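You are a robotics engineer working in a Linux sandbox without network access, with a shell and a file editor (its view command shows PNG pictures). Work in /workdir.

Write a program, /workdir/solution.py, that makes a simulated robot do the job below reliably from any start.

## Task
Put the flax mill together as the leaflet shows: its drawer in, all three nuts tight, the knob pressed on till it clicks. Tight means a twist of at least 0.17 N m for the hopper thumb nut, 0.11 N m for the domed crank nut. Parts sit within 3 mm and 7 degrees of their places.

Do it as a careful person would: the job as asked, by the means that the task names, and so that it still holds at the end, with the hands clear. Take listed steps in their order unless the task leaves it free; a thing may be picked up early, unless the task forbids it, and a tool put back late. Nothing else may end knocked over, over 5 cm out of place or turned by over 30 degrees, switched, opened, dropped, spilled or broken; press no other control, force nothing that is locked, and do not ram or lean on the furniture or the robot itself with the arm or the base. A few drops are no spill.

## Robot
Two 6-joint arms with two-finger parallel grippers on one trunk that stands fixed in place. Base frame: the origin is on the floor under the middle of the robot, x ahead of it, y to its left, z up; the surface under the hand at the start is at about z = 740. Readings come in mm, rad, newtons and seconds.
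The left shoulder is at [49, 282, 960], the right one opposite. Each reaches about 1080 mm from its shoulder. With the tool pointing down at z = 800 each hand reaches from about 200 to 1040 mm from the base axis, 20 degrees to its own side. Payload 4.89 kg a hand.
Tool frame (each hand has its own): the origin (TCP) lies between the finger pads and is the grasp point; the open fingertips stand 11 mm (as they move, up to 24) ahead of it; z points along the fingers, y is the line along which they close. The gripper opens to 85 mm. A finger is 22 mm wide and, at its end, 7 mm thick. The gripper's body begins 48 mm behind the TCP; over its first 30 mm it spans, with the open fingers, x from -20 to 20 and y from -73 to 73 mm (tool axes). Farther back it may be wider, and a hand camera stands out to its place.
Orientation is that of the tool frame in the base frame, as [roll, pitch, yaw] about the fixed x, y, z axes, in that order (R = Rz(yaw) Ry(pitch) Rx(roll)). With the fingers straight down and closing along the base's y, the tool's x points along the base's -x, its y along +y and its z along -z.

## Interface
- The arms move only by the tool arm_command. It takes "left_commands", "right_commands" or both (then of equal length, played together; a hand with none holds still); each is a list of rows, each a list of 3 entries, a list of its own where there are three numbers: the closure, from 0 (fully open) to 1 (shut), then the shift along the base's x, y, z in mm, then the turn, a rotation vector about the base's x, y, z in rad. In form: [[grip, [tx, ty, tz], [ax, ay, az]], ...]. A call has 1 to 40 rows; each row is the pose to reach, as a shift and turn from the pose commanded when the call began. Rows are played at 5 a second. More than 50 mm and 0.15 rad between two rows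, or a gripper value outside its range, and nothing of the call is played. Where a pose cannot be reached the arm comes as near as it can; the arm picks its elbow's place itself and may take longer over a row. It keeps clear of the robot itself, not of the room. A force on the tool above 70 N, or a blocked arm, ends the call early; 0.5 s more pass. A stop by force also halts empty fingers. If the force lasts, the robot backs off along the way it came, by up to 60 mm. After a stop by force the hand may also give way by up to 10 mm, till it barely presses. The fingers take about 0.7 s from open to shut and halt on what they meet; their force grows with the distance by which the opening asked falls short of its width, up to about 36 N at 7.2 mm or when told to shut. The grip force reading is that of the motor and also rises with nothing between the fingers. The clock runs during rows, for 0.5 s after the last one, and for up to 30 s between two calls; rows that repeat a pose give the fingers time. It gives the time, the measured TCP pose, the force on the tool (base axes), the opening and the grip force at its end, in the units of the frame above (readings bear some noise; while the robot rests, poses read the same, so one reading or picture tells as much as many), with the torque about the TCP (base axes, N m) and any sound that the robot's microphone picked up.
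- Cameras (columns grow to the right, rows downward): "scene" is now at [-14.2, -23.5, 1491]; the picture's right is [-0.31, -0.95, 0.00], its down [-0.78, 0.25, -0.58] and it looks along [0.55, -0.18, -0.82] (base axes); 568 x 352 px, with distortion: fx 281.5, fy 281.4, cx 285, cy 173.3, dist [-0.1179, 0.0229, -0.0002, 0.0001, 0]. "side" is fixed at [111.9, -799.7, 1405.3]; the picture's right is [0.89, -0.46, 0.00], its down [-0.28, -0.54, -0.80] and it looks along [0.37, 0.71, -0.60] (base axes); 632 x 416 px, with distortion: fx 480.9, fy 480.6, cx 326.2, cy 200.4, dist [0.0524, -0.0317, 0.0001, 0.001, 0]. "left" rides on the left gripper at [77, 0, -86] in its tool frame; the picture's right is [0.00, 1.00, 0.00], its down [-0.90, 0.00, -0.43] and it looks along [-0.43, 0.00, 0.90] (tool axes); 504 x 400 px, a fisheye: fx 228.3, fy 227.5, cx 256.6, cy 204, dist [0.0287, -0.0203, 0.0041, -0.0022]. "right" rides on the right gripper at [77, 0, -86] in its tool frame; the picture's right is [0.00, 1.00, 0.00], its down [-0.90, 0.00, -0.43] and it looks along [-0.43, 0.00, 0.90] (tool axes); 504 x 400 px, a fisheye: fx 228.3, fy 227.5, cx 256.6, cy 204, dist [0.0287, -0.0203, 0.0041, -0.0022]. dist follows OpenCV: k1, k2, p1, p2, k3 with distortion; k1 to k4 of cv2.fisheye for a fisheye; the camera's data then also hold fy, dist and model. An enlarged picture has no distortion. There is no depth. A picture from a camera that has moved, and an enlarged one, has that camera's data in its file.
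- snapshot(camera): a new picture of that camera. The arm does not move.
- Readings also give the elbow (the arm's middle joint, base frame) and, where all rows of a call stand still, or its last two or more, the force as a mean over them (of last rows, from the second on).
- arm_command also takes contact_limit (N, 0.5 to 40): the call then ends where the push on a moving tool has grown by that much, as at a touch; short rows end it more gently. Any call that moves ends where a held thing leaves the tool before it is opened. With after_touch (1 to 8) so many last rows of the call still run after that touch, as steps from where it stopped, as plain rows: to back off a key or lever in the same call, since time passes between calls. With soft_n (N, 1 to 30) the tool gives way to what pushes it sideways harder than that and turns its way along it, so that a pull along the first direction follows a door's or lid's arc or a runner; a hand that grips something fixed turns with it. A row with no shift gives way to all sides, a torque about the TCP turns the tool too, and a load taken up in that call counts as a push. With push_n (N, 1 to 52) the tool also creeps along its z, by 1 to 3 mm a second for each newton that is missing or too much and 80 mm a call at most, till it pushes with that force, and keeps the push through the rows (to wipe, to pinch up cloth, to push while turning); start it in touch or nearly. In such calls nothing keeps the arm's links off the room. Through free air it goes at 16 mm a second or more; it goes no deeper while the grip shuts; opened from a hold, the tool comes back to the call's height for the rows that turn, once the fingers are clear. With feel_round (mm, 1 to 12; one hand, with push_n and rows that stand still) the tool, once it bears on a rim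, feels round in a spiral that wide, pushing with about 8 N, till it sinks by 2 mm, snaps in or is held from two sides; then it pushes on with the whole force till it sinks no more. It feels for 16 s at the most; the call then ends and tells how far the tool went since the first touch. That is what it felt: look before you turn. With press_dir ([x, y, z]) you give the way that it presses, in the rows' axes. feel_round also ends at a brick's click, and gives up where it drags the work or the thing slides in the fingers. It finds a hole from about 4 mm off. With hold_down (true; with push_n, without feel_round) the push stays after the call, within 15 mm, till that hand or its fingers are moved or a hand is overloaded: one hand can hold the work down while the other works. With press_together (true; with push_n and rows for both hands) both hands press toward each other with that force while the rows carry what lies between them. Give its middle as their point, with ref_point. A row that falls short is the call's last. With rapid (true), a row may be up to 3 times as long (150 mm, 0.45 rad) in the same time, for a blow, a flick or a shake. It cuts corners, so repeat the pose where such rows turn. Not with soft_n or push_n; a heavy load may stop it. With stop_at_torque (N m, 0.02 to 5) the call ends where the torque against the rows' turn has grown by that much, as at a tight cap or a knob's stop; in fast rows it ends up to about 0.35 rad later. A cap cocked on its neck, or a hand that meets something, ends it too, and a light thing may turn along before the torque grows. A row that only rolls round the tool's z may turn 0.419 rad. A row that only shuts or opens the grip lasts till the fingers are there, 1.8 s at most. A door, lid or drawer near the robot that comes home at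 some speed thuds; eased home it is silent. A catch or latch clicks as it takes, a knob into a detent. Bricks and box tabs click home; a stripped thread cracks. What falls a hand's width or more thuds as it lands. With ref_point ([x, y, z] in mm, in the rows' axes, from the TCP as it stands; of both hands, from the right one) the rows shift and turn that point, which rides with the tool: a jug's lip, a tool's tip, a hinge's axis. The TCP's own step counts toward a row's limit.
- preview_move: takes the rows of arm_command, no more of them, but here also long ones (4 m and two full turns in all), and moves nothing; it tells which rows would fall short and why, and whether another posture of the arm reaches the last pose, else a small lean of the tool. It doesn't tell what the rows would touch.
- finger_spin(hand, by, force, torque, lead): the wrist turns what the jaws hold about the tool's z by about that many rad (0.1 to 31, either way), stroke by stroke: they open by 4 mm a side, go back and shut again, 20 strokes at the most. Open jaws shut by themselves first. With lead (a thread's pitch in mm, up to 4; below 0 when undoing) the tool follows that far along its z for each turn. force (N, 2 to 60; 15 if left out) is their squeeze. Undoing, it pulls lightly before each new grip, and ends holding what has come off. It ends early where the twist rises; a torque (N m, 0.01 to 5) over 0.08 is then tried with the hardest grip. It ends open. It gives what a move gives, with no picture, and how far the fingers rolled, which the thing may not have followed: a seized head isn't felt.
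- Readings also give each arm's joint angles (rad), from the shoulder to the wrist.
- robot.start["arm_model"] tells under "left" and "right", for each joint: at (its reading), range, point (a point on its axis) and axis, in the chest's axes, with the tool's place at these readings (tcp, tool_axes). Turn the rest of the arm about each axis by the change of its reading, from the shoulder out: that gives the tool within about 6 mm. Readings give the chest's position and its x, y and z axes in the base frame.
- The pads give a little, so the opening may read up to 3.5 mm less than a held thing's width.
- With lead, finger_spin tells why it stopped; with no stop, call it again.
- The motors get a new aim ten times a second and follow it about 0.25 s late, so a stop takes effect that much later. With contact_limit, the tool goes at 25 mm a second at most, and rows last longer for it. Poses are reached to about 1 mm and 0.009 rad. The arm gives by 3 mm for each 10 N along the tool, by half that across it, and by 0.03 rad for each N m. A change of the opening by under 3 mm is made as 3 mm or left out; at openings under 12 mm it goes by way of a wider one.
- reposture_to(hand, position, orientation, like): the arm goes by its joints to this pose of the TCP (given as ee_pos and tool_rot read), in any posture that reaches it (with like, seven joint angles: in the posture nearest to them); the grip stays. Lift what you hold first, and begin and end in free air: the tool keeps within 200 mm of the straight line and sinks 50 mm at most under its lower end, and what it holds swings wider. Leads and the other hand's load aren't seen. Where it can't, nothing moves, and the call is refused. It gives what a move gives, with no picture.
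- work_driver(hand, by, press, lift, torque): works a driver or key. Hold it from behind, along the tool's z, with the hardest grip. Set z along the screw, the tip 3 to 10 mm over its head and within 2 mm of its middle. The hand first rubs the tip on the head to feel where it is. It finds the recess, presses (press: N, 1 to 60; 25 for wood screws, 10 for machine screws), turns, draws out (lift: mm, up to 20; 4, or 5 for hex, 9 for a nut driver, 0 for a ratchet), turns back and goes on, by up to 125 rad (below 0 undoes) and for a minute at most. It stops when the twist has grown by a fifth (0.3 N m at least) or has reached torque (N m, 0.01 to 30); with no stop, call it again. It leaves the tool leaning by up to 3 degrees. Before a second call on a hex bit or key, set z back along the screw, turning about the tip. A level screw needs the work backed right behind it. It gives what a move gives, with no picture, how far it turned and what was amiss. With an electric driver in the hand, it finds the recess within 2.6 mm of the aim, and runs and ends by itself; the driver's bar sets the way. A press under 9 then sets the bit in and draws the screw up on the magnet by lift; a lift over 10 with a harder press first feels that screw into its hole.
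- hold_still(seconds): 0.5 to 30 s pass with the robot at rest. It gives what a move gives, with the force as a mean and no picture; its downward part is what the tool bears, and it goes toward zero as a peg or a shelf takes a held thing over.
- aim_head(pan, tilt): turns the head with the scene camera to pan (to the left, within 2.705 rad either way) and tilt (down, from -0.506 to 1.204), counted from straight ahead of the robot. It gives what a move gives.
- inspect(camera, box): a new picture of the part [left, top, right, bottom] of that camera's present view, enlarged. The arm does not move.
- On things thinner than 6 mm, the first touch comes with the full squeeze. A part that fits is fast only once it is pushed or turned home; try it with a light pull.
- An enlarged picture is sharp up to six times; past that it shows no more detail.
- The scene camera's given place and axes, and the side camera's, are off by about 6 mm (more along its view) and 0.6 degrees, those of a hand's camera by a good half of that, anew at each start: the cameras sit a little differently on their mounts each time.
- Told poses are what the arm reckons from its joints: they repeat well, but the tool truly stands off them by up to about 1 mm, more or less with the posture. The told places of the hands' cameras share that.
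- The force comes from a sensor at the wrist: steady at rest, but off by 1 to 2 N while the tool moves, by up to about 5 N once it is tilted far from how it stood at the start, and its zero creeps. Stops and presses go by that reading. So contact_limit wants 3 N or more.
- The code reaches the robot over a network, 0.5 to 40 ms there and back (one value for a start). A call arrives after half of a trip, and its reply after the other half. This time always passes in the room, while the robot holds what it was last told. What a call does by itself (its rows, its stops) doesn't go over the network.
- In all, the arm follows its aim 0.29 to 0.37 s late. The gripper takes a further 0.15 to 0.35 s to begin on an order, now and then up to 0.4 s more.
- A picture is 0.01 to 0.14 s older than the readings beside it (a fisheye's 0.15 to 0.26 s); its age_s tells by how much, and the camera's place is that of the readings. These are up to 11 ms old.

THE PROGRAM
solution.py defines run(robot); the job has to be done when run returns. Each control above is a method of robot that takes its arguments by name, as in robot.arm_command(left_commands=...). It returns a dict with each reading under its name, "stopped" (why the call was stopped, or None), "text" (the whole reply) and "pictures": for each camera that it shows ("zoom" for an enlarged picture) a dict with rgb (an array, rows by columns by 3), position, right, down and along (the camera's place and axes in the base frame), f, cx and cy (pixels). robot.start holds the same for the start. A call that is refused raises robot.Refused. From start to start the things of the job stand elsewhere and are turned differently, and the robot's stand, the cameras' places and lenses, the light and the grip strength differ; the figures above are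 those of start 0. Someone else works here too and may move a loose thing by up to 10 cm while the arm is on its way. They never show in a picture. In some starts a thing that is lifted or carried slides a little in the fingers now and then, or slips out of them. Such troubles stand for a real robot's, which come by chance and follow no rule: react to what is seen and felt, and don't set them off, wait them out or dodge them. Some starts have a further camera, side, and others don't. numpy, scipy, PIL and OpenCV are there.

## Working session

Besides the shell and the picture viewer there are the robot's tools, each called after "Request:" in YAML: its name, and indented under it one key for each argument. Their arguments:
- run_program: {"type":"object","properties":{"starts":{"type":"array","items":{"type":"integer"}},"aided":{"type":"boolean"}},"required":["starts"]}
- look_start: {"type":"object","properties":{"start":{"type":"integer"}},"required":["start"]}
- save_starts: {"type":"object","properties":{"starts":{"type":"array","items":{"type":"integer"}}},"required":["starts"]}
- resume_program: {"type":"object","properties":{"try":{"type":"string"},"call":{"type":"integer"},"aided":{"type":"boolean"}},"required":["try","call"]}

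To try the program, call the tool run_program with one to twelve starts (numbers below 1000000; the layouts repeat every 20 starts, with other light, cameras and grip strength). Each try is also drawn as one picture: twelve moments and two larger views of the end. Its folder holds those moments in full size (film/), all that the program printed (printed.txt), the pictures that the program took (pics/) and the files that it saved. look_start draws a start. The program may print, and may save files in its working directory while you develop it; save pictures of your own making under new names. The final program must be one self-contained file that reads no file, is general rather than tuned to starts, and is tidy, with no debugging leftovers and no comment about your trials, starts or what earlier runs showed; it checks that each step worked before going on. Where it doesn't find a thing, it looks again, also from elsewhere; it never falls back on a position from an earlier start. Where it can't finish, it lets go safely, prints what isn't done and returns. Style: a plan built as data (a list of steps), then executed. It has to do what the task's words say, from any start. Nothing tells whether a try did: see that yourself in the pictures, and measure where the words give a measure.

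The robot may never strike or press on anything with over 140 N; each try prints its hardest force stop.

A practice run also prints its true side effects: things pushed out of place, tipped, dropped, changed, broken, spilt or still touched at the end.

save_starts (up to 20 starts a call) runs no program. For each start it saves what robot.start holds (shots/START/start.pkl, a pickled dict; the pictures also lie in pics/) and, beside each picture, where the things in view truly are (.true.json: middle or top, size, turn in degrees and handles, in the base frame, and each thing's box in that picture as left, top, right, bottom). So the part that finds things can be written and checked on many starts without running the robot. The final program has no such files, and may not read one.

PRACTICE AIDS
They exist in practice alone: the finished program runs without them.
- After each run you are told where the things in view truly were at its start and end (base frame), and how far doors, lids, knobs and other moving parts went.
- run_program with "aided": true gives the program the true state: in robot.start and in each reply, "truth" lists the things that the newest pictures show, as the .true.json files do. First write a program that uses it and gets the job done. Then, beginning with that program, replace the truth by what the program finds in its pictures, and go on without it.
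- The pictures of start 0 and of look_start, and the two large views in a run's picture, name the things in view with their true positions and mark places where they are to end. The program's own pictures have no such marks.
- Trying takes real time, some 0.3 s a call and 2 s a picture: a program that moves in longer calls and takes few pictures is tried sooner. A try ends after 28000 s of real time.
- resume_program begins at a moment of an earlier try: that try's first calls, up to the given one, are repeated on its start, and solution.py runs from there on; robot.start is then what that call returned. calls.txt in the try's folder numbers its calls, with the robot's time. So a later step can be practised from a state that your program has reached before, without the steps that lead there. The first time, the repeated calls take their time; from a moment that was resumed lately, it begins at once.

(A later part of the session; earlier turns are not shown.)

Request:
run_program:
  starts: [1008,1015,1016,1017,1018,1019,1020,1021,1022,1023,1024,1025]
  aided: false

```text
start 1008: the program ran to its end; ended at 913 s after 554 calls; force stops 0; side effects: none; picture: runs/050_start1008/film.png
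truly, at the start (base frame, mm): mill body middle [461.0, -45.0, 789.0], turned -88.0 degrees; burr ring middle [497.0, 94.0, 751.0], turned 173.0 degrees; burr spindle middle [437.0, -182.0, 792.0], turned 161.0 degrees; mill hopper middle [497.0, 253.0, 766.0], turned 93.0 degrees; flanged bush middle [505.0, -246.0, 751.0], turned -16.0 degrees; hopper cover middle [269.0, -111.0, 744.0], turned -143.0 degrees; spacer collar middle [577.0, -327.0, 745.0], turned 50.0 degrees; mill crank middle [261.0, -312.0, 752.0], turned -75.0 degrees; meal drawer middle [356.0, 173.0, 761.0], turned 14.0 degrees; hopper thumb nut middle [374.0, -104.0, 747.0], turned -52.0 degrees; hopper thumb nut middle [345.0, -51.0, 747.0], turned 34.0 degrees; domed crank nut middle [412.0, -278.0, 749.0], turned -1.0 degrees; crank knob middle [573.0, -122.0, 756.0], turned 153.0 degrees; leaflet middle [753.0, -45.0, 873.0], turned -92.0 degrees
truly, at the end (base frame, mm): mill body middle [459.0, -45.0, 789.0], turned -88.0 degrees; burr ring middle [460.0, -45.0, 819.0], turned 92.0 degrees; burr spindle middle [459.0, -46.0, 860.0], turned 4.0 degrees; mill hopper middle [459.0, -46.0, 846.0], turned 92.0 degrees; flanged bush middle [459.0, -46.0, 871.0], turned 6.0 degrees; hopper cover middle [459.0, -46.0, 876.0], turned 158.0 degrees; spacer collar middle [459.0, -47.0, 888.0], turned 104.0 degrees; mill crank middle [462.0, -83.0, 903.0], turned -86.0 degrees; meal drawer middle [439.0, -46.0, 773.0], turned -87.0 degrees; hopper thumb nut middle [462.0, -111.0, 833.0], turned 30.0 degrees; hopper thumb nut middle [456.0, 20.0, 833.0], turned -175.0 degrees; domed crank nut middle [459.0, -47.0, 911.0], turned -48.0 degrees; crank knob middle [464.0, -120.0, 913.0], turned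 171.0 degrees
Done: find the parts.
Done: start the drawer in its slot.
Done: push the drawer home.
Done: seat the burr ring.
Done: stand the spindle in the ring.
Done: put the hopper on.
Done: start the first thumb nut.
Done: tighten the first thumb nut.
Done: start the second thumb nut.
Done: tighten the second thumb nut.
Done: put the flanged bush in.
Done: put the cover on.
Done: put the spacer collar on.
Done: put the crank on.
Done: start the domed nut.
Done: tighten the domed nut.
Done: set the knob on its pin.
Done: swing the crank to where the leaflet shows it.
Done: press the knob till it clicks.
Done: level the crank.
Done: take the hands away.

start 1015: the program ran to its end; ended at 1585 s after 1182 calls; force stops 0; side effects: none; picture: runs/050_start1015/film.png
truly, at the start (base frame, mm): mill body middle [532.0, -62.0, 789.0], turned -34.0 degrees; burr ring middle [448.0, 84.0, 751.0], turned -175.0 degrees; burr spindle middle [445.0, -181.0, 792.0], turned -87.0 degrees; mill hopper middle [678.0, 261.0, 766.0], turned -121.0 degrees; flanged bush middle [385.0, -33.0, 751.0], turned 7.0 degrees; hopper cover middle [640.0, -214.0, 744.0], turned 89.0 degrees; spacer collar middle [587.0, 91.0, 745.0], turned 74.0 degrees; mill crank middle [419.0, -381.0, 752.0], turned 35.0 degrees; meal drawer middle [421.0, 242.0, 761.0], turned 62.0 degrees; hopper thumb nut middle [555.0, -403.0, 747.0], turned -41.0 degrees; hopper thumb nut middle [580.0, -191.0, 747.0], turned 159.0 degrees; domed crank nut middle [448.0, -272.0, 749.0], turned 95.0 degrees; crank knob middle [514.0, -286.0, 756.0], turned 85.0 degrees; leaflet middle [824.0, -167.0, 873.0], turned -92.0 degrees
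truly, at the end (base frame, mm): mill body middle [532.0, -63.0, 789.0], turned -33.0 degrees; burr ring middle [532.0, -63.0, 819.0], turned 147.0 degrees; burr spindle middle [531.0, -63.0, 860.0], turned -149.0 degrees; mill hopper middle [532.0, -63.0, 846.0], turned 147.0 degrees; flanged bush middle [531.0, -63.0, 871.0], turned -7.0 degrees; hopper cover middle [532.0, -63.0, 876.0], turned 101.0 degrees; spacer collar middle [531.0, -63.0, 887.0], turned 53.0 degrees; mill crank middle [509.0, -33.0, 903.0], turned 127.0 degrees; meal drawer middle [521.0, -79.0, 773.0], turned -33.0 degrees; hopper thumb nut middle [477.0, -27.0, 833.0], turned -46.0 degrees; hopper thumb nut middle [587.0, -99.0, 833.0], turned 175.0 degrees; domed crank nut middle [531.0, -62.0, 911.0], turned -117.0 degrees; crank knob middle [110.0, -135.0, 59.0], turned -75.0 degrees
Done: find the parts.
Done: start the drawer in its slot.
Done: push the drawer home.
Done: seat the burr ring.
Done: stand the spindle in the ring.
Done: put the hopper on.
Trying to start the first thumb nut: the thumb nut is not where it was.
Done: start the first thumb nut.
Done: tighten the first thumb nut.
Done: start the second thumb nut.
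Done: tighten the second thumb nut.
Done: put the flanged bush in.
Done: put the cover on.
Done: put the spacer collar on.
Done: put the crank on.
Done: start the domed nut.
Done: tighten the domed nut.
Trying to set the knob on its pin: the knob has left the fingers.
Trying to set the knob on its pin: the knob is not to be seen.
Trying to set the knob on its pin: the knob is not to be seen.
Trying to set the knob on its pin: the knob is not to be seen.
Trying to set the knob on its pin: the knob is not to be seen.
Trying to set the knob on its pin: the knob is not to be seen.
Trying to set the knob on its pin: the knob is not to be seen.
Trying to set the knob on its pin: the knob is not to be seen.
Trying to set the knob on its pin: the knob is not to be seen.
Not done: set the knob on its pin; swing the crank to where the leaflet shows it; press the knob till it clicks; level the crank; take the hands away.

start 1016: the program ran to its end; ended at 1806 s after 1150 calls; force stops 0; side effects: none; picture: runs/050_start1016/film.png
truly, at the start (base frame, mm): mill body middle [532.0, -128.0, 789.0], turned -74.0 degrees; burr ring middle [433.0, 194.0, 751.0], turned 148.0 degrees; burr spindle middle [561.0, 32.0, 792.0], turned -166.0 degrees; mill hopper middle [415.0, 350.0, 766.0], turned -170.0 degrees; flanged bush middle [644.0, -308.0, 751.0], turned 12.0 degrees; hopper cover middle [475.0, 49.0, 744.0], turned 96.0 degrees; spacer collar middle [572.0, 103.0, 745.0], turned -78.0 degrees; mill crank middle [674.0, -40.0, 752.0], turned -77.0 degrees; meal drawer middle [600.0, 272.0, 761.0], turned -161.0 degrees; hopper thumb nut middle [377.0, -97.0, 747.0], turned 100.0 degrees; hopper thumb nut middle [412.0, -318.0, 747.0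], turned -67.0 degrees; domed crank nut middle [486.0, -333.0, 749.0], turned 177.0 degrees; crank knob middle [436.0, 125.0, 756.0], turned 172.0 degrees; leaflet middle [823.0, -53.0, 873.0], turned -86.0 degrees
truly, at the end (base frame, mm): mill body middle [531.0, -128.0, 789.0], turned -74.0 degrees; burr ring middle [531.0, -128.0, 819.0], turned 108.0 degrees; burr spindle middle [532.0, -129.0, 860.0], turned -74.0 degrees; mill hopper middle [531.0, -128.0, 846.0], turned 106.0 degrees; flanged bush middle [532.0, -128.0, 871.0], turned 116.0 degrees; hopper cover middle [531.0, -128.0, 876.0], turned 82.0 degrees; spacer collar middle [532.0, -129.0, 888.0], turned -94.0 degrees; mill crank middle [542.0, -165.0, 903.0], turned -74.0 degrees; meal drawer middle [512.0, -133.0, 773.0], turned -74.0 degrees; hopper thumb nut middle [513.0, -65.0, 833.0], turned -1.0 degrees; hopper thumb nut middle [550.0, -192.0, 833.0], turned -8.0 degrees; domed crank nut middle [532.0, -129.0, 911.0], turned -161.0 degrees; crank knob middle [552.0, -200.0, 913.0], turned 148.0 degrees
Done: find the parts.
Done: start the drawer in its slot.
Done: push the drawer home.
Done: seat the burr ring.
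Trying to stand the spindle in the ring: the spindle has left the fingers.
Trying to stand the spindle in the ring: the spindle has left the fingers.
Done: stand the spindle in the ring.
Trying to put the hopper on: the hopper has left the fingers.
Done: put the hopper on.
Done: start the first thumb nut.
Done: tighten the first thumb nut.
Trying to start the second thumb nut: the thumb nut has left the fingers.
Done: start the second thumb nut.
Done: tighten the second thumb nut.
Trying to put the flanged bush in: the bush has left the fingers.
Trying to put the flanged bush in: the bush has left the fingers.
Trying to put the flanged bush in: the bush has left the fingers.
Done: put the flanged bush in.
Done: put the cover on.
Done: put the spacer collar on.
Done: put the crank on.
Done: start the domed nut.
Done: tighten the domed nut.
Done: set the knob on its pin.
Done: swing the crank to where the leaflet shows it.
Done: press the knob till it clicks.
Done: level the crank.
Done: take the hands away.

start 1017: the program ran to its end; ended at 934 s after 565 calls; force stops 0; side effects: none; picture: runs/050_start1017/film.png
truly, at the start (base frame, mm): mill body middle [578.0, -45.0, 789.0], turned 93.0 degrees; burr ring middle [717.0, 79.0, 751.0], turned -97.0 degrees; burr spindle middle [509.0, 71.0, 792.0], turned 104.0 degrees; mill hopper middle [643.0, 208.0, 766.0], turned -103.0 degrees; flanged bush middle [594.0, -358.0, 751.0], turned -138.0 degrees; hopper cover middle [568.0, -213.0, 744.0], turned -110.0 degrees; spacer collar middle [391.0, -26.0, 745.0], turned -120.0 degrees; mill crank middle [440.0, -2.0, 752.0], turned 95.0 degrees; meal drawer middle [401.0, 277.0, 761.0], turned 8.0 degrees; hopper thumb nut middle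 [555.0, 119.0, 747.0], turned -15.0 degrees; hopper thumb nut middle [403.0, -186.0, 747.0], turned -119.0 degrees; domed crank nut middle [401.0, -271.0, 749.0], turned 16.0 degrees; crank knob middle [474.0, -201.0, 756.0], turned 87.0 degrees; leaflet middle [866.0, 54.0, 873.0], turned -91.0 degrees
truly, at the end (base frame, mm): mill body middle [576.0, -46.0, 789.0], turned 93.0 degrees; burr ring middle [577.0, -45.0, 819.0], turned -88.0 degrees; burr spindle middle [576.0, -45.0, 861.0], turned 2.0 degrees; mill hopper middle [577.0, -45.0, 846.0], turned -87.0 degrees; flanged bush middle [576.0, -45.0, 872.0], turned -112.0 degrees; hopper cover middle [576.0, -45.0, 876.0], turned -92.0 degrees; spacer collar middle [576.0, -44.0, 888.0], turned -141.0 degrees; mill crank middle [575.0, -7.0, 902.0], turned 92.0 degrees; meal drawer middle [596.0, -45.0, 773.0], turned 93.0 degrees; hopper thumb nut middle [580.0, -112.0, 833.0], turned -144.0 degrees; hopper thumb nut middle [573.0, 20.0, 833.0], turned 144.0 degrees; domed crank nut middle [576.0, -43.0, 912.0], turned 137.0 degrees; crank knob middle [573.0, 30.0, 911.0], turned 105.0 degrees
Done: find the parts.
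Done: start the drawer in its slot.
Done: push the drawer home.
Done: seat the burr ring.
Done: stand the spindle in the ring.
Done: put the hopper on.
Done: start the first thumb nut.
Done: tighten the first thumb nut.
Done: start the second thumb nut.
Done: tighten the second thumb nut.
Trying to put the flanged bush in: the bush is not where it was.
Done: put the flanged bush in.
Done: put the cover on.
Done: put the spacer collar on.
Done: put the crank on.
Done: start the domed nut.
Done: tighten the domed nut.
Done: set the knob on its pin.
Done: swing the crank to where the leaflet shows it.
Done: press the knob till it clicks.
Done: level the crank.
Done: take the hands away.

start 1018: the program ran to its end; ended at 971 s after 573 calls; force stops 0; side effects: none; picture: runs/050_start1018/film.png
truly, at the start (base frame, mm): mill body middle [569.0, -17.0, 789.0], turned -45.0 degrees; burr ring middle [371.0, 72.0, 751.0], turned -45.0 degrees; burr spindle middle [485.0, 157.0, 792.0], turned 87.0 degrees; mill hopper middle [598.0, 287.0, 766.0], turned -129.0 degrees; flanged bush middle [521.0, -197.0, 751.0], turned -103.0 degrees; hopper cover middle [510.0, -374.0, 744.0], turned -25.0 degrees; spacer collar middle [389.0, -329.0, 745.0], turned 120.0 degrees; mill crank middle [535.0, -271.0, 752.0], turned -173.0 degrees; meal drawer middle [373.0, -80.0, 761.0], turned -122.0 degrees; hopper thumb nut middle [650.0, -389.0, 747.0], turned -76.0 degrees; hopper thumb nut middle [433.0, -390.0, 747.0], turned -50.0 degrees; domed crank nut middle [382.0, -193.0, 749.0], turned -95.0 degrees; crank knob middle [455.0, -274.0, 756.0], turned -111.0 degrees; leaflet middle [799.0, -128.0, 873.0], turned -96.0 degrees
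truly, at the end (base frame, mm): mill body middle [569.0, -19.0, 789.0], turned -44.0 degrees; burr ring middle [568.0, -19.0, 819.0], turned -44.0 degrees; burr spindle middle [569.0, -19.0, 860.0], turned -134.0 degrees; mill hopper middle [569.0, -18.0, 846.0], turned 136.0 degrees; flanged bush middle [569.0, -18.0, 872.0], turned -95.0 degrees; hopper cover middle [569.0, -18.0, 876.0], turned 20.0 degrees; spacer collar middle [570.0, -19.0, 888.0], turned 145.0 degrees; mill crank middle [597.0, -44.0, 903.0], turned -44.0 degrees; meal drawer middle [554.0, -33.0, 773.0], turned -44.0 degrees; hopper thumb nut middle [521.0, 27.0, 833.0], turned 138.0 degrees; hopper thumb nut middle [616.0, -65.0, 833.0], turned -12.0 degrees; domed crank nut middle [570.0, -19.0, 911.0], turned -115.0 degrees; crank knob middle [623.0, -70.0, 913.0], turned -81.0 degrees
Done: find the parts.
Done: start the drawer in its slot.
Done: push the drawer home.
Done: seat the burr ring.
Done: stand the spindle in the ring.
Done: put the hopper on.
Trying to start the first thumb nut: the thumb nut has left the fingers.
Done: start the first thumb nut.
Done: tighten the first thumb nut.
Done: start the second thumb nut.
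Done: tighten the second thumb nut.
Done: put the flanged bush in.
Done: put the cover on.
Done: put the spacer collar on.
Done: put the crank on.
Done: start the domed nut.
Done: tighten the domed nut.
Done: set the knob on its pin.
Done: swing the crank to where the leaflet shows it.
Done: press the knob till it clicks.
Done: level the crank.
Done: take the hands away.

start 1019: the program ran to its end; ended at 950 s after 546 calls; force stops 0; side effects: none; picture: runs/050_start1019/film.png
truly, at the start (base frame, mm): mill body middle [365.0, 181.0, 789.0], turned 172.0 degrees; burr ring middle [606.0, 64.0, 751.0], turned -58.0 degrees; burr spindle middle [440.0, 32.0, 792.0], turned -147.0 degrees; mill hopper middle [520.0, 323.0, 766.0], turned -89.0 degrees; flanged bush middle [461.0, -109.0, 751.0], turned -79.0 degrees; hopper cover middle [365.0, -217.0, 744.0], turned -125.0 degrees; spacer collar middle [593.0, -128.0, 745.0], turned 59.0 degrees; mill crank middle [333.0, 17.0, 752.0], turned 103.0 degrees; meal drawer middle [389.0, 323.0, 761.0], turned 109.0 degrees; hopper thumb nut middle [418.0, -127.0, 747.0], turned -19.0 degrees; hopper thumb nut middle [593.0, -236.0, 747.0], turned -122.0 degrees; domed crank nut middle [488.0, -37.0, 749.0], turned -146.0 degrees; crank knob middle [519.0, 47.0, 756.0], turned -99.0 degrees; leaflet middle [808.0, 11.0, 873.0], turned -89.0 degrees
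truly, at the end (base frame, mm): mill body middle [364.0, 180.0, 789.0], turned 171.0 degrees; burr ring middle [364.0, 180.0, 819.0], turned -8.0 degrees; burr spindle middle [364.0, 180.0, 860.0], turned 172.0 degrees; mill hopper middle [365.0, 180.0, 846.0], turned 171.0 degrees; flanged bush middle [364.0, 180.0, 872.0], turned -79.0 degrees; hopper cover middle [365.0, 180.0, 876.0], turned -89.0 degrees; spacer collar middle [364.0, 180.0, 888.0], turned 71.0 degrees; mill crank middle [327.0, 185.0, 903.0], turned 172.0 degrees; meal drawer middle [366.0, 200.0, 773.0], turned 171.0 degrees; hopper thumb nut middle [299.0, 191.0, 833.0], turned -3.0 degrees; hopper thumb nut middle [429.0, 170.0, 833.0], turned -143.0 degrees; domed crank nut middle [364.0, 180.0, 911.0], turned -164.0 degrees; crank knob middle [291.0, 190.0, 914.0], turned -105.0 degrees
Done: find the parts.
Done: start the drawer in its slot.
Done: push the drawer home.
Done: seat the burr ring.
Done: stand the spindle in the ring.
Done: put the hopper on.
Done: start the first thumb nut.
Done: tighten the first thumb nut.
Done: start the second thumb nut.
Done: tighten the second thumb nut.
Done: put the flanged bush in.
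Done: put the cover on.
Done: put the spacer collar on.
Trying to put the crank on: the crank is not where it was.
Done: put the crank on.
Done: start the domed nut.
Done: tighten the domed nut.
Done: set the knob on its pin.
Done: swing the crank to where the leaflet shows it.
Done: press the knob till it clicks.
Done: level the crank.
Done: take the hands away.

start 1020: the program ran to its end; ended at 808 s after 470 calls; force stops 0; side effects: none; picture: runs/050_start1020/film.png
truly, at the start (base frame, mm): mill body middle [581.0, -113.0, 789.0], turned 111.0 degrees; burr ring middle [439.0, -100.0, 751.0], turned 149.0 degrees; burr spindle middle [714.0, 131.0, 792.0], turned 139.0 degrees; mill hopper middle [624.0, 77.0, 766.0], turned -89.0 degrees; flanged bush middle [409.0, -244.0, 751.0], turned -62.0 degrees; hopper cover middle [448.0, -457.0, 744.0], turned -62.0 degrees; spacer collar middle [401.0, 0.0, 745.0], turned 43.0 degrees; mill crank middle [639.0, -258.0, 752.0], turned -149.0 degrees; meal drawer middle [482.0, 165.0, 761.0], turned -62.0 degrees; hopper thumb nut middle [518.0, 19.0, 747.0], turned -58.0 degrees; hopper thumb nut middle [551.0, -262.0, 747.0], turned -152.0 degrees; domed crank nut middle [489.0, -350.0, 749.0], turned -130.0 degrees; crank knob middle [676.0, -381.0, 756.0], turned 52.0 degrees; leaflet middle [864.0, -156.0, 873.0], turned -90.0 degrees
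truly, at the end (base frame, mm): mill body middle [577.0, -115.0, 789.0], turned 113.0 degrees; burr ring middle [578.0, -115.0, 819.0], turned 113.0 degrees; burr spindle middle [577.0, -114.0, 860.0], turned 111.0 degrees; mill hopper middle [578.0, -115.0, 846.0], turned -67.0 degrees; flanged bush middle [578.0, -114.0, 872.0], turned -58.0 degrees; hopper cover middle [578.0, -115.0, 876.0], turned 81.0 degrees; spacer collar middle [577.0, -114.0, 888.0], turned 16.0 degrees; mill crank middle [564.0, -79.0, 903.0], turned 111.0 degrees; meal drawer middle [596.0, -107.0, 773.0], turned 113.0 degrees; hopper thumb nut middle [603.0, -175.0, 833.0], turned 147.0 degrees; hopper thumb nut middle [552.0, -54.0, 833.0], turned -151.0 degrees; domed crank nut middle [577.0, -113.0, 911.0], turned 80.0 degrees; crank knob middle [551.0, -45.0, 913.0], turned 92.0 degrees
Done: find the parts.
Done: start the drawer in its slot.
Done: push the drawer home.
Done: seat the burr ring.
Done: stand the spindle in the ring.
Done: put the hopper on.
Done: start the first thumb nut.
Done: tighten the first thumb nut.
Done: start the second thumb nut.
Done: tighten the second thumb nut.
Done: put the flanged bush in.
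Done: put the cover on.
Done: put the spacer collar on.
Done: put the crank on.
Done: start the domed nut.
Done: tighten the domed nut.
Done: set the knob on its pin.
Done: swing the crank to where the leaflet shows it.
Done: press the knob till it clicks.
Done: level the crank.
Done: take the hands away.

start 1021: the program ran to its end; ended at 1126 s after 707 calls; force stops 0; side effects: none; picture: runs/050_start1021/film.png
truly, at the start (base frame, mm): mill body middle [515.0, 80.0, 789.0], turned -29.0 degrees; burr ring middle [670.0, 185.0, 751.0], turned -139.0 degrees; burr spindle middle [336.0, 88.0, 792.0], turned -121.0 degrees; mill hopper middle [617.0, 332.0, 766.0], turned -65.0 degrees; flanged bush middle [668.0, -143.0, 751.0], turned -117.0 degrees; hopper cover middle [380.0, -94.0, 744.0], turned 114.0 degrees; spacer collar middle [526.0, -264.0, 745.0], turned -103.0 degrees; mill crank middle [549.0, -68.0, 752.0], turned 175.0 degrees; meal drawer middle [439.0, 302.0, 761.0], turned 94.0 degrees; hopper thumb nut middle [674.0, -29.0, 747.0], turned -19.0 degrees; hopper thumb nut middle [664.0, -97.0, 747.0], turned 57.0 degrees; domed crank nut middle [463.0, -85.0, 749.0], turned -130.0 degrees; crank knob middle [480.0, -143.0, 756.0], turned 58.0 degrees; leaflet middle [842.0, 40.0, 873.0], turned -88.0 degrees
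truly, at the end (base frame, mm): mill body middle [515.0, 80.0, 789.0], turned -29.0 degrees; burr ring middle [515.0, 80.0, 819.0], turned 151.0 degrees; burr spindle middle [516.0, 80.0, 861.0], turned 62.0 degrees; mill hopper middle [516.0, 80.0, 846.0], turned -29.0 degrees; flanged bush middle [516.0, 80.0, 872.0], turned -94.0 degrees; hopper cover middle [516.0, 80.0, 876.0], turned 53.0 degrees; spacer collar middle [517.0, 80.0, 888.0], turned -65.0 degrees; mill crank middle [550.0, 62.0, 902.0], turned -28.0 degrees; meal drawer middle [506.0, 63.0, 773.0], turned -29.0 degrees; hopper thumb nut middle [457.0, 112.0, 833.0], turned -77.0 degrees; hopper thumb nut middle [573.0, 48.0, 833.0], turned 78.0 degrees; domed crank nut middle [518.0, 79.0, 911.0], turned -121.0 degrees; crank knob middle [582.0, 45.0, 912.0], turned 88.0 degrees; orange ring cup middle [390.0, -770.0, 754.0], turned -90.0 degrees; pink ring cup middle [495.0, -770.0, 754.0], turned -90.0 degrees
Done: find the parts.
Done: start the drawer in its slot.
Done: push the drawer home.
Done: seat the burr ring.
Done: stand the spindle in the ring.
Done: put the hopper on.
Done: start the first thumb nut.
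Done: tighten the first thumb nut.
Done: start the second thumb nut.
Done: tighten the second thumb nut.
Done: put the flanged bush in.
Trying to put the cover on: the cover is not where it was.
Done: put the cover on.
Done: put the spacer collar on.
Done: put the crank on.
Trying to start the domed nut: the domed nut has left the fingers.
Done: start the domed nut.
Done: tighten the domed nut.
Done: set the knob on its pin.
Done: swing the crank to where the leaflet shows it.
Done: press the knob till it clicks.
Done: level the crank.
Done: take the hands away.

start 1022: the program ran to its end; ended at 1456 s after 1105 calls; force stops 0; side effects: none; picture: runs/050_start1022/film.png
truly, at the start (base frame, mm): mill body middle [542.0, -43.0, 789.0], turned -101.0 degrees; burr ring middle [342.0, 68.0, 751.0], turned 4.0 degrees; burr spindle middle [323.0, 243.0, 792.0], turned -47.0 degrees; mill hopper middle [558.0, 248.0, 766.0], turned 116.0 degrees; flanged bush middle [370.0, -117.0, 751.0], turned 85.0 degrees; hopper cover middle [592.0, -298.0, 744.0], turned -55.0 degrees; spacer collar middle [416.0, 120.0, 745.0], turned 174.0 degrees; mill crank middle [333.0, -293.0, 752.0], turned 96.0 degrees; meal drawer middle [403.0, 237.0, 761.0], turned 179.0 degrees; hopper thumb nut middle [391.0, -234.0, 747.0], turned 118.0 degrees; hopper thumb nut middle [382.0, -393.0, 747.0], turned 95.0 degrees; domed crank nut middle [361.0, -38.0, 749.0], turned -177.0 degrees; crank knob middle [407.0, -2.0, 756.0], turned -78.0 degrees; leaflet middle [767.0, -179.0, 873.0], turned -93.0 degrees
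truly, at the end (base frame, mm): mill body middle [542.0, -43.0, 789.0], turned -101.0 degrees; burr ring middle [542.0, -43.0, 819.0], turned -99.0 degrees; burr spindle middle [542.0, -42.0, 860.0], turned -40.0 degrees; mill hopper middle [542.0, -42.0, 846.0], turned 79.0 degrees; flanged bush middle [542.0, -43.0, 871.0], turned 90.0 degrees; hopper cover middle [542.0, -42.0, 876.0], turned -36.0 degrees; spacer collar middle [540.0, 1.0, 831.0], turned 145.0 degrees; mill crank middle [333.0, -293.0, 752.0], turned 96.0 degrees; meal drawer middle [522.0, -39.0, 773.0], turned -101.0 degrees; hopper thumb nut middle [530.0, -108.0, 833.0], turned 10.0 degrees; hopper thumb nut middle [554.0, 22.0, 833.0], turned -169.0 degrees; domed crank nut middle [321.0, -140.0, 749.0], turned -177.0 degrees; crank knob middle [460.0, -180.0, 756.0], turned 31.0 degrees
Done: find the parts.
Trying to start the drawer in its slot: the fingers did not close on the knob.
Done: start the drawer in its slot.
Done: push the drawer home.
Done: seat the burr ring.
Done: stand the spindle in the ring.
Done: put the hopper on.
Done: start the first thumb nut.
Done: tighten the first thumb nut.
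Done: start the second thumb nut.
Done: tighten the second thumb nut.
Done: put the flanged bush in.
Done: put the cover on.
Trying to put the spacer collar on: the collar has left the fingers.
Trying to put the spacer collar on: there is no room for the fingers at the collar.
Trying to put the spacer collar on: the collar is not to be seen.
Trying to put the spacer collar on: the collar is not to be seen.
Trying to put the spacer collar on: the collar is not to be seen.
Trying to put the spacer collar on: the collar is not to be seen.
Trying to put the spacer collar on: the collar is not to be seen.
Trying to put the spacer collar on: the collar is not to be seen.
Trying to put the spacer collar on: the collar is not to be seen.
Not done: put the spacer collar on; put the crank on; start the domed nut; tighten the domed nut; set the knob on its pin; swing the crank to where the leaflet shows it; press the knob till it clicks; level the crank; take the hands away.

start 1023: the program ran to its end; ended at 895 s after 542 calls; force stops 0; side effects: none; picture: runs/050_start1023/film.png
truly, at the start (base frame, mm): mill body middle [584.0, -66.0, 789.0], turned -98.0 degrees; burr ring middle [377.0, -25.0, 751.0], turned -154.0 degrees; burr spindle middle [679.0, -52.0, 792.0], turned 14.0 degrees; mill hopper middle [616.0, 140.0, 766.0], turned -110.0 degrees; flanged bush middle [504.0, -216.0, 751.0], turned 20.0 degrees; hopper cover middle [388.0, -147.0, 744.0], turned -82.0 degrees; spacer collar middle [513.0, -338.0, 745.0], turned 176.0 degrees; mill crank middle [381.0, -348.0, 752.0], turned 85.0 degrees; meal drawer middle [460.0, 212.0, 761.0], turned -176.0 degrees; hopper thumb nut middle [679.0, -178.0, 747.0], turned 75.0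 degrees; hopper thumb nut middle [623.0, -258.0, 747.0], turned 70.0 degrees; domed crank nut middle [545.0, -233.0, 749.0], turned 1.0 degrees; crank knob middle [596.0, -311.0, 756.0], turned 165.0 degrees; leaflet middle [850.0, -72.0, 873.0], turned -87.0 degrees
truly, at the end (base frame, mm): mill body middle [582.0, -66.0, 789.0], turned -97.0 degrees; burr ring middle [582.0, -65.0, 819.0], turned -96.0 degrees; burr spindle middle [582.0, -66.0, 860.0], turned 174.0 degrees; mill hopper middle [583.0, -65.0, 846.0], turned -97.0 degrees; flanged bush middle [583.0, -65.0, 871.0], turned 28.0 degrees; hopper cover middle [583.0, -65.0, 876.0], turned -96.0 degrees; spacer collar middle [583.0, -66.0, 888.0], turned -149.0 degrees; mill crank middle [578.0, -102.0, 903.0], turned -96.0 degrees; meal drawer middle [562.0, -63.0, 773.0], turned -97.0 degrees; hopper thumb nut middle [574.0, -131.0, 833.0], turned -64.0 degrees; hopper thumb nut middle [590.0, 0.0, 833.0], turned -38.0 degrees; domed crank nut middle [583.0, -66.0, 911.0], turned -61.0 degrees; crank knob middle [574.0, -138.0, 913.0], turned -157.0 degrees
Done: find the parts.
Done: start the drawer in its slot.
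Done: push the drawer home.
Done: seat the burr ring.
Done: stand the spindle in the ring.
Done: put the hopper on.
Done: start the first thumb nut.
Done: tighten the first thumb nut.
Trying to start the second thumb nut: the thumb nut is not where it was.
Done: start the second thumb nut.
Done: tighten the second thumb nut.
Done: put the flanged bush in.
Done: put the cover on.
Done: put the spacer collar on.
Done: put the crank on.
Done: start the domed nut.
Done: tighten the domed nut.
Done: set the knob on its pin.
Done: swing the crank to where the leaflet shows it.
Done: press the knob till it clicks.
Done: level the crank.
Done: take the hands away.

start 1024: the program ran to its end; ended at 840 s after 487 calls; force stops 0; side effects: none; picture: runs/050_start1024/film.png
truly, at the start (base frame, mm): mill body middle [499.0, -182.0, 789.0], turned -173.0 degrees; burr ring middle [271.0, 37.0, 751.0], turned 92.0 degrees; burr spindle middle [331.0, 264.0, 792.0], turned 44.0 degrees; mill hopper middle [461.0, 294.0, 766.0], turned -130.0 degrees; flanged bush middle [330.0, -165.0, 751.0], turned 112.0 degrees; hopper cover middle [252.0, -78.0, 744.0], turned 170.0 degrees; spacer collar middle [279.0, 105.0, 745.0], turned -167.0 degrees; mill crank middle [320.0, -52.0, 752.0], turned -78.0 degrees; meal drawer middle [537.0, 56.0, 761.0], turned 109.0 degrees; hopper thumb nut middle [335.0, -300.0, 747.0], turned 101.0 degrees; hopper thumb nut middle [568.0, -297.0, 747.0], turned -41.0 degrees; domed crank nut middle [519.0, -28.0, 749.0], turned -71.0 degrees; crank knob middle [420.0, 34.0, 756.0], turned 9.0 degrees; leaflet middle [738.0, -28.0, 873.0], turned -95.0 degrees
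truly, at the end (base frame, mm): mill body middle [498.0, -182.0, 789.0], turned -173.0 degrees; burr ring middle [499.0, -182.0, 819.0], turned 6.0 degrees; burr spindle middle [498.0, -182.0, 861.0], turned 97.0 degrees; mill hopper middle [499.0, -182.0, 846.0], turned -174.0 degrees; flanged bush middle [499.0, -182.0, 871.0], turned 127.0 degrees; hopper cover middle [499.0, -182.0, 876.0], turned 146.0 degrees; spacer collar middle [498.0, -182.0, 888.0], turned 179.0 degrees; mill crank middle [462.0, -186.0, 902.0], turned -173.0 degrees; meal drawer middle [496.0, -162.0, 773.0], turned -173.0 degrees; hopper thumb nut middle [564.0, -174.0, 833.0], turned 106.0 degrees; hopper thumb nut middle [433.0, -189.0, 833.0], turned -88.0 degrees; domed crank nut middle [498.0, -182.0, 912.0], turned -137.0 degrees; crank knob middle [425.0, -190.0, 912.0], turned -13.0 degrees
Done: find the parts.
Done: start the drawer in its slot.
Done: push the drawer home.
Done: seat the burr ring.
Done: stand the spindle in the ring.
Done: put the hopper on.
Done: start the first thumb nut.
Done: tighten the first thumb nut.
Done: start the second thumb nut.
Done: tighten the second thumb nut.
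Done: put the flanged bush in.
Done: put the cover on.
Done: put the spacer collar on.
Done: put the crank on.
Done: start the domed nut.
Done: tighten the domed nut.
Done: set the knob on its pin.
Done: swing the crank to where the leaflet shows it.
Done: press the knob till it clicks.
Done: level the crank.
Done: take the hands away.

start 1025: the program ran to its end; ended at 1021 s after 649 calls; force stops 0; side effects: none; picture: runs/050_start1025/film.png
truly, at the start (base frame, mm): mill body middle [323.0, -27.0, 789.0], turned 155.0 degrees; burr ring middle [247.0, 317.0, 751.0], turned -12.0 degrees; burr spindle middle [406.0, 326.0, 792.0], turned 88.0 degrees; mill hopper middle [501.0, 284.0, 766.0], turned 87.0 degrees; flanged bush middle [242.0, -311.0, 751.0], turned 17.0 degrees; hopper cover middle [390.0, -227.0, 744.0], turned -29.0 degrees; spacer collar middle [453.0, 80.0, 745.0], turned 9.0 degrees; mill crank middle [473.0, -32.0, 752.0], turned 61.0 degrees; meal drawer middle [282.0, 170.0, 761.0], turned -171.0 degrees; hopper thumb nut middle [289.0, -270.0, 747.0], turned 104.0 degrees; hopper thumb nut middle [550.0, -196.0, 747.0], turned -49.0 degrees; domed crank nut middle [550.0, -71.0, 749.0], turned -52.0 degrees; crank knob middle [455.0, -139.0, 756.0], turned 135.0 degrees; leaflet middle [723.0, 121.0, 873.0], turned -99.0 degrees
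truly, at the end (base frame, mm): mill body middle [319.0, -36.0, 789.0], turned 155.0 degrees; burr ring middle [319.0, -36.0, 819.0], turned -27.0 degrees; burr spindle middle [319.0, -36.0, 861.0], turned 67.0 degrees; mill hopper middle [319.0, -35.0, 846.0], turned -25.0 degrees; flanged bush middle [319.0, -36.0, 872.0], turned 161.0 degrees; hopper cover middle [319.0, -36.0, 876.0], turned 6.0 degrees; spacer collar middle [318.0, -35.0, 888.0], turned 7.0 degrees; mill crank middle [284.0, -21.0, 903.0], turned 157.0 degrees; meal drawer middle [327.0, -18.0, 773.0], turned 155.0 degrees; hopper thumb nut middle [259.0, -8.0, 833.0], turned 86.0 degrees; hopper thumb nut middle [379.0, -64.0, 833.0], turned -84.0 degrees; domed crank nut middle [318.0, -35.0, 911.0], turned 153.0 degrees; crank knob middle [251.0, -6.0, 912.0], turned 164.0 degrees
Done: find the parts.
Done: start the drawer in its slot.
Trying to push the drawer home: the drawer is not home yet.
Done: push the drawer home.
Done: seat the burr ring.
Done: stand the spindle in the ring.
Done: put the hopper on.
Done: start the first thumb nut.
Done: tighten the first thumb nut.
Done: start the second thumb nut.
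Done: tighten the second thumb nut.
Trying to put the flanged bush in: the way is out of the right arm's reach.
Done: put the flanged bush in.
Done: put the cover on.
Done: put the spacer collar on.
Done: put the crank on.
Done: start the domed nut.
Done: tighten the domed nut.
Done: set the knob on its pin.
Done: swing the crank to where the leaflet shows it.
Done: press the knob till it clicks.
Done: level the crank.
Done: take the hands away.
```

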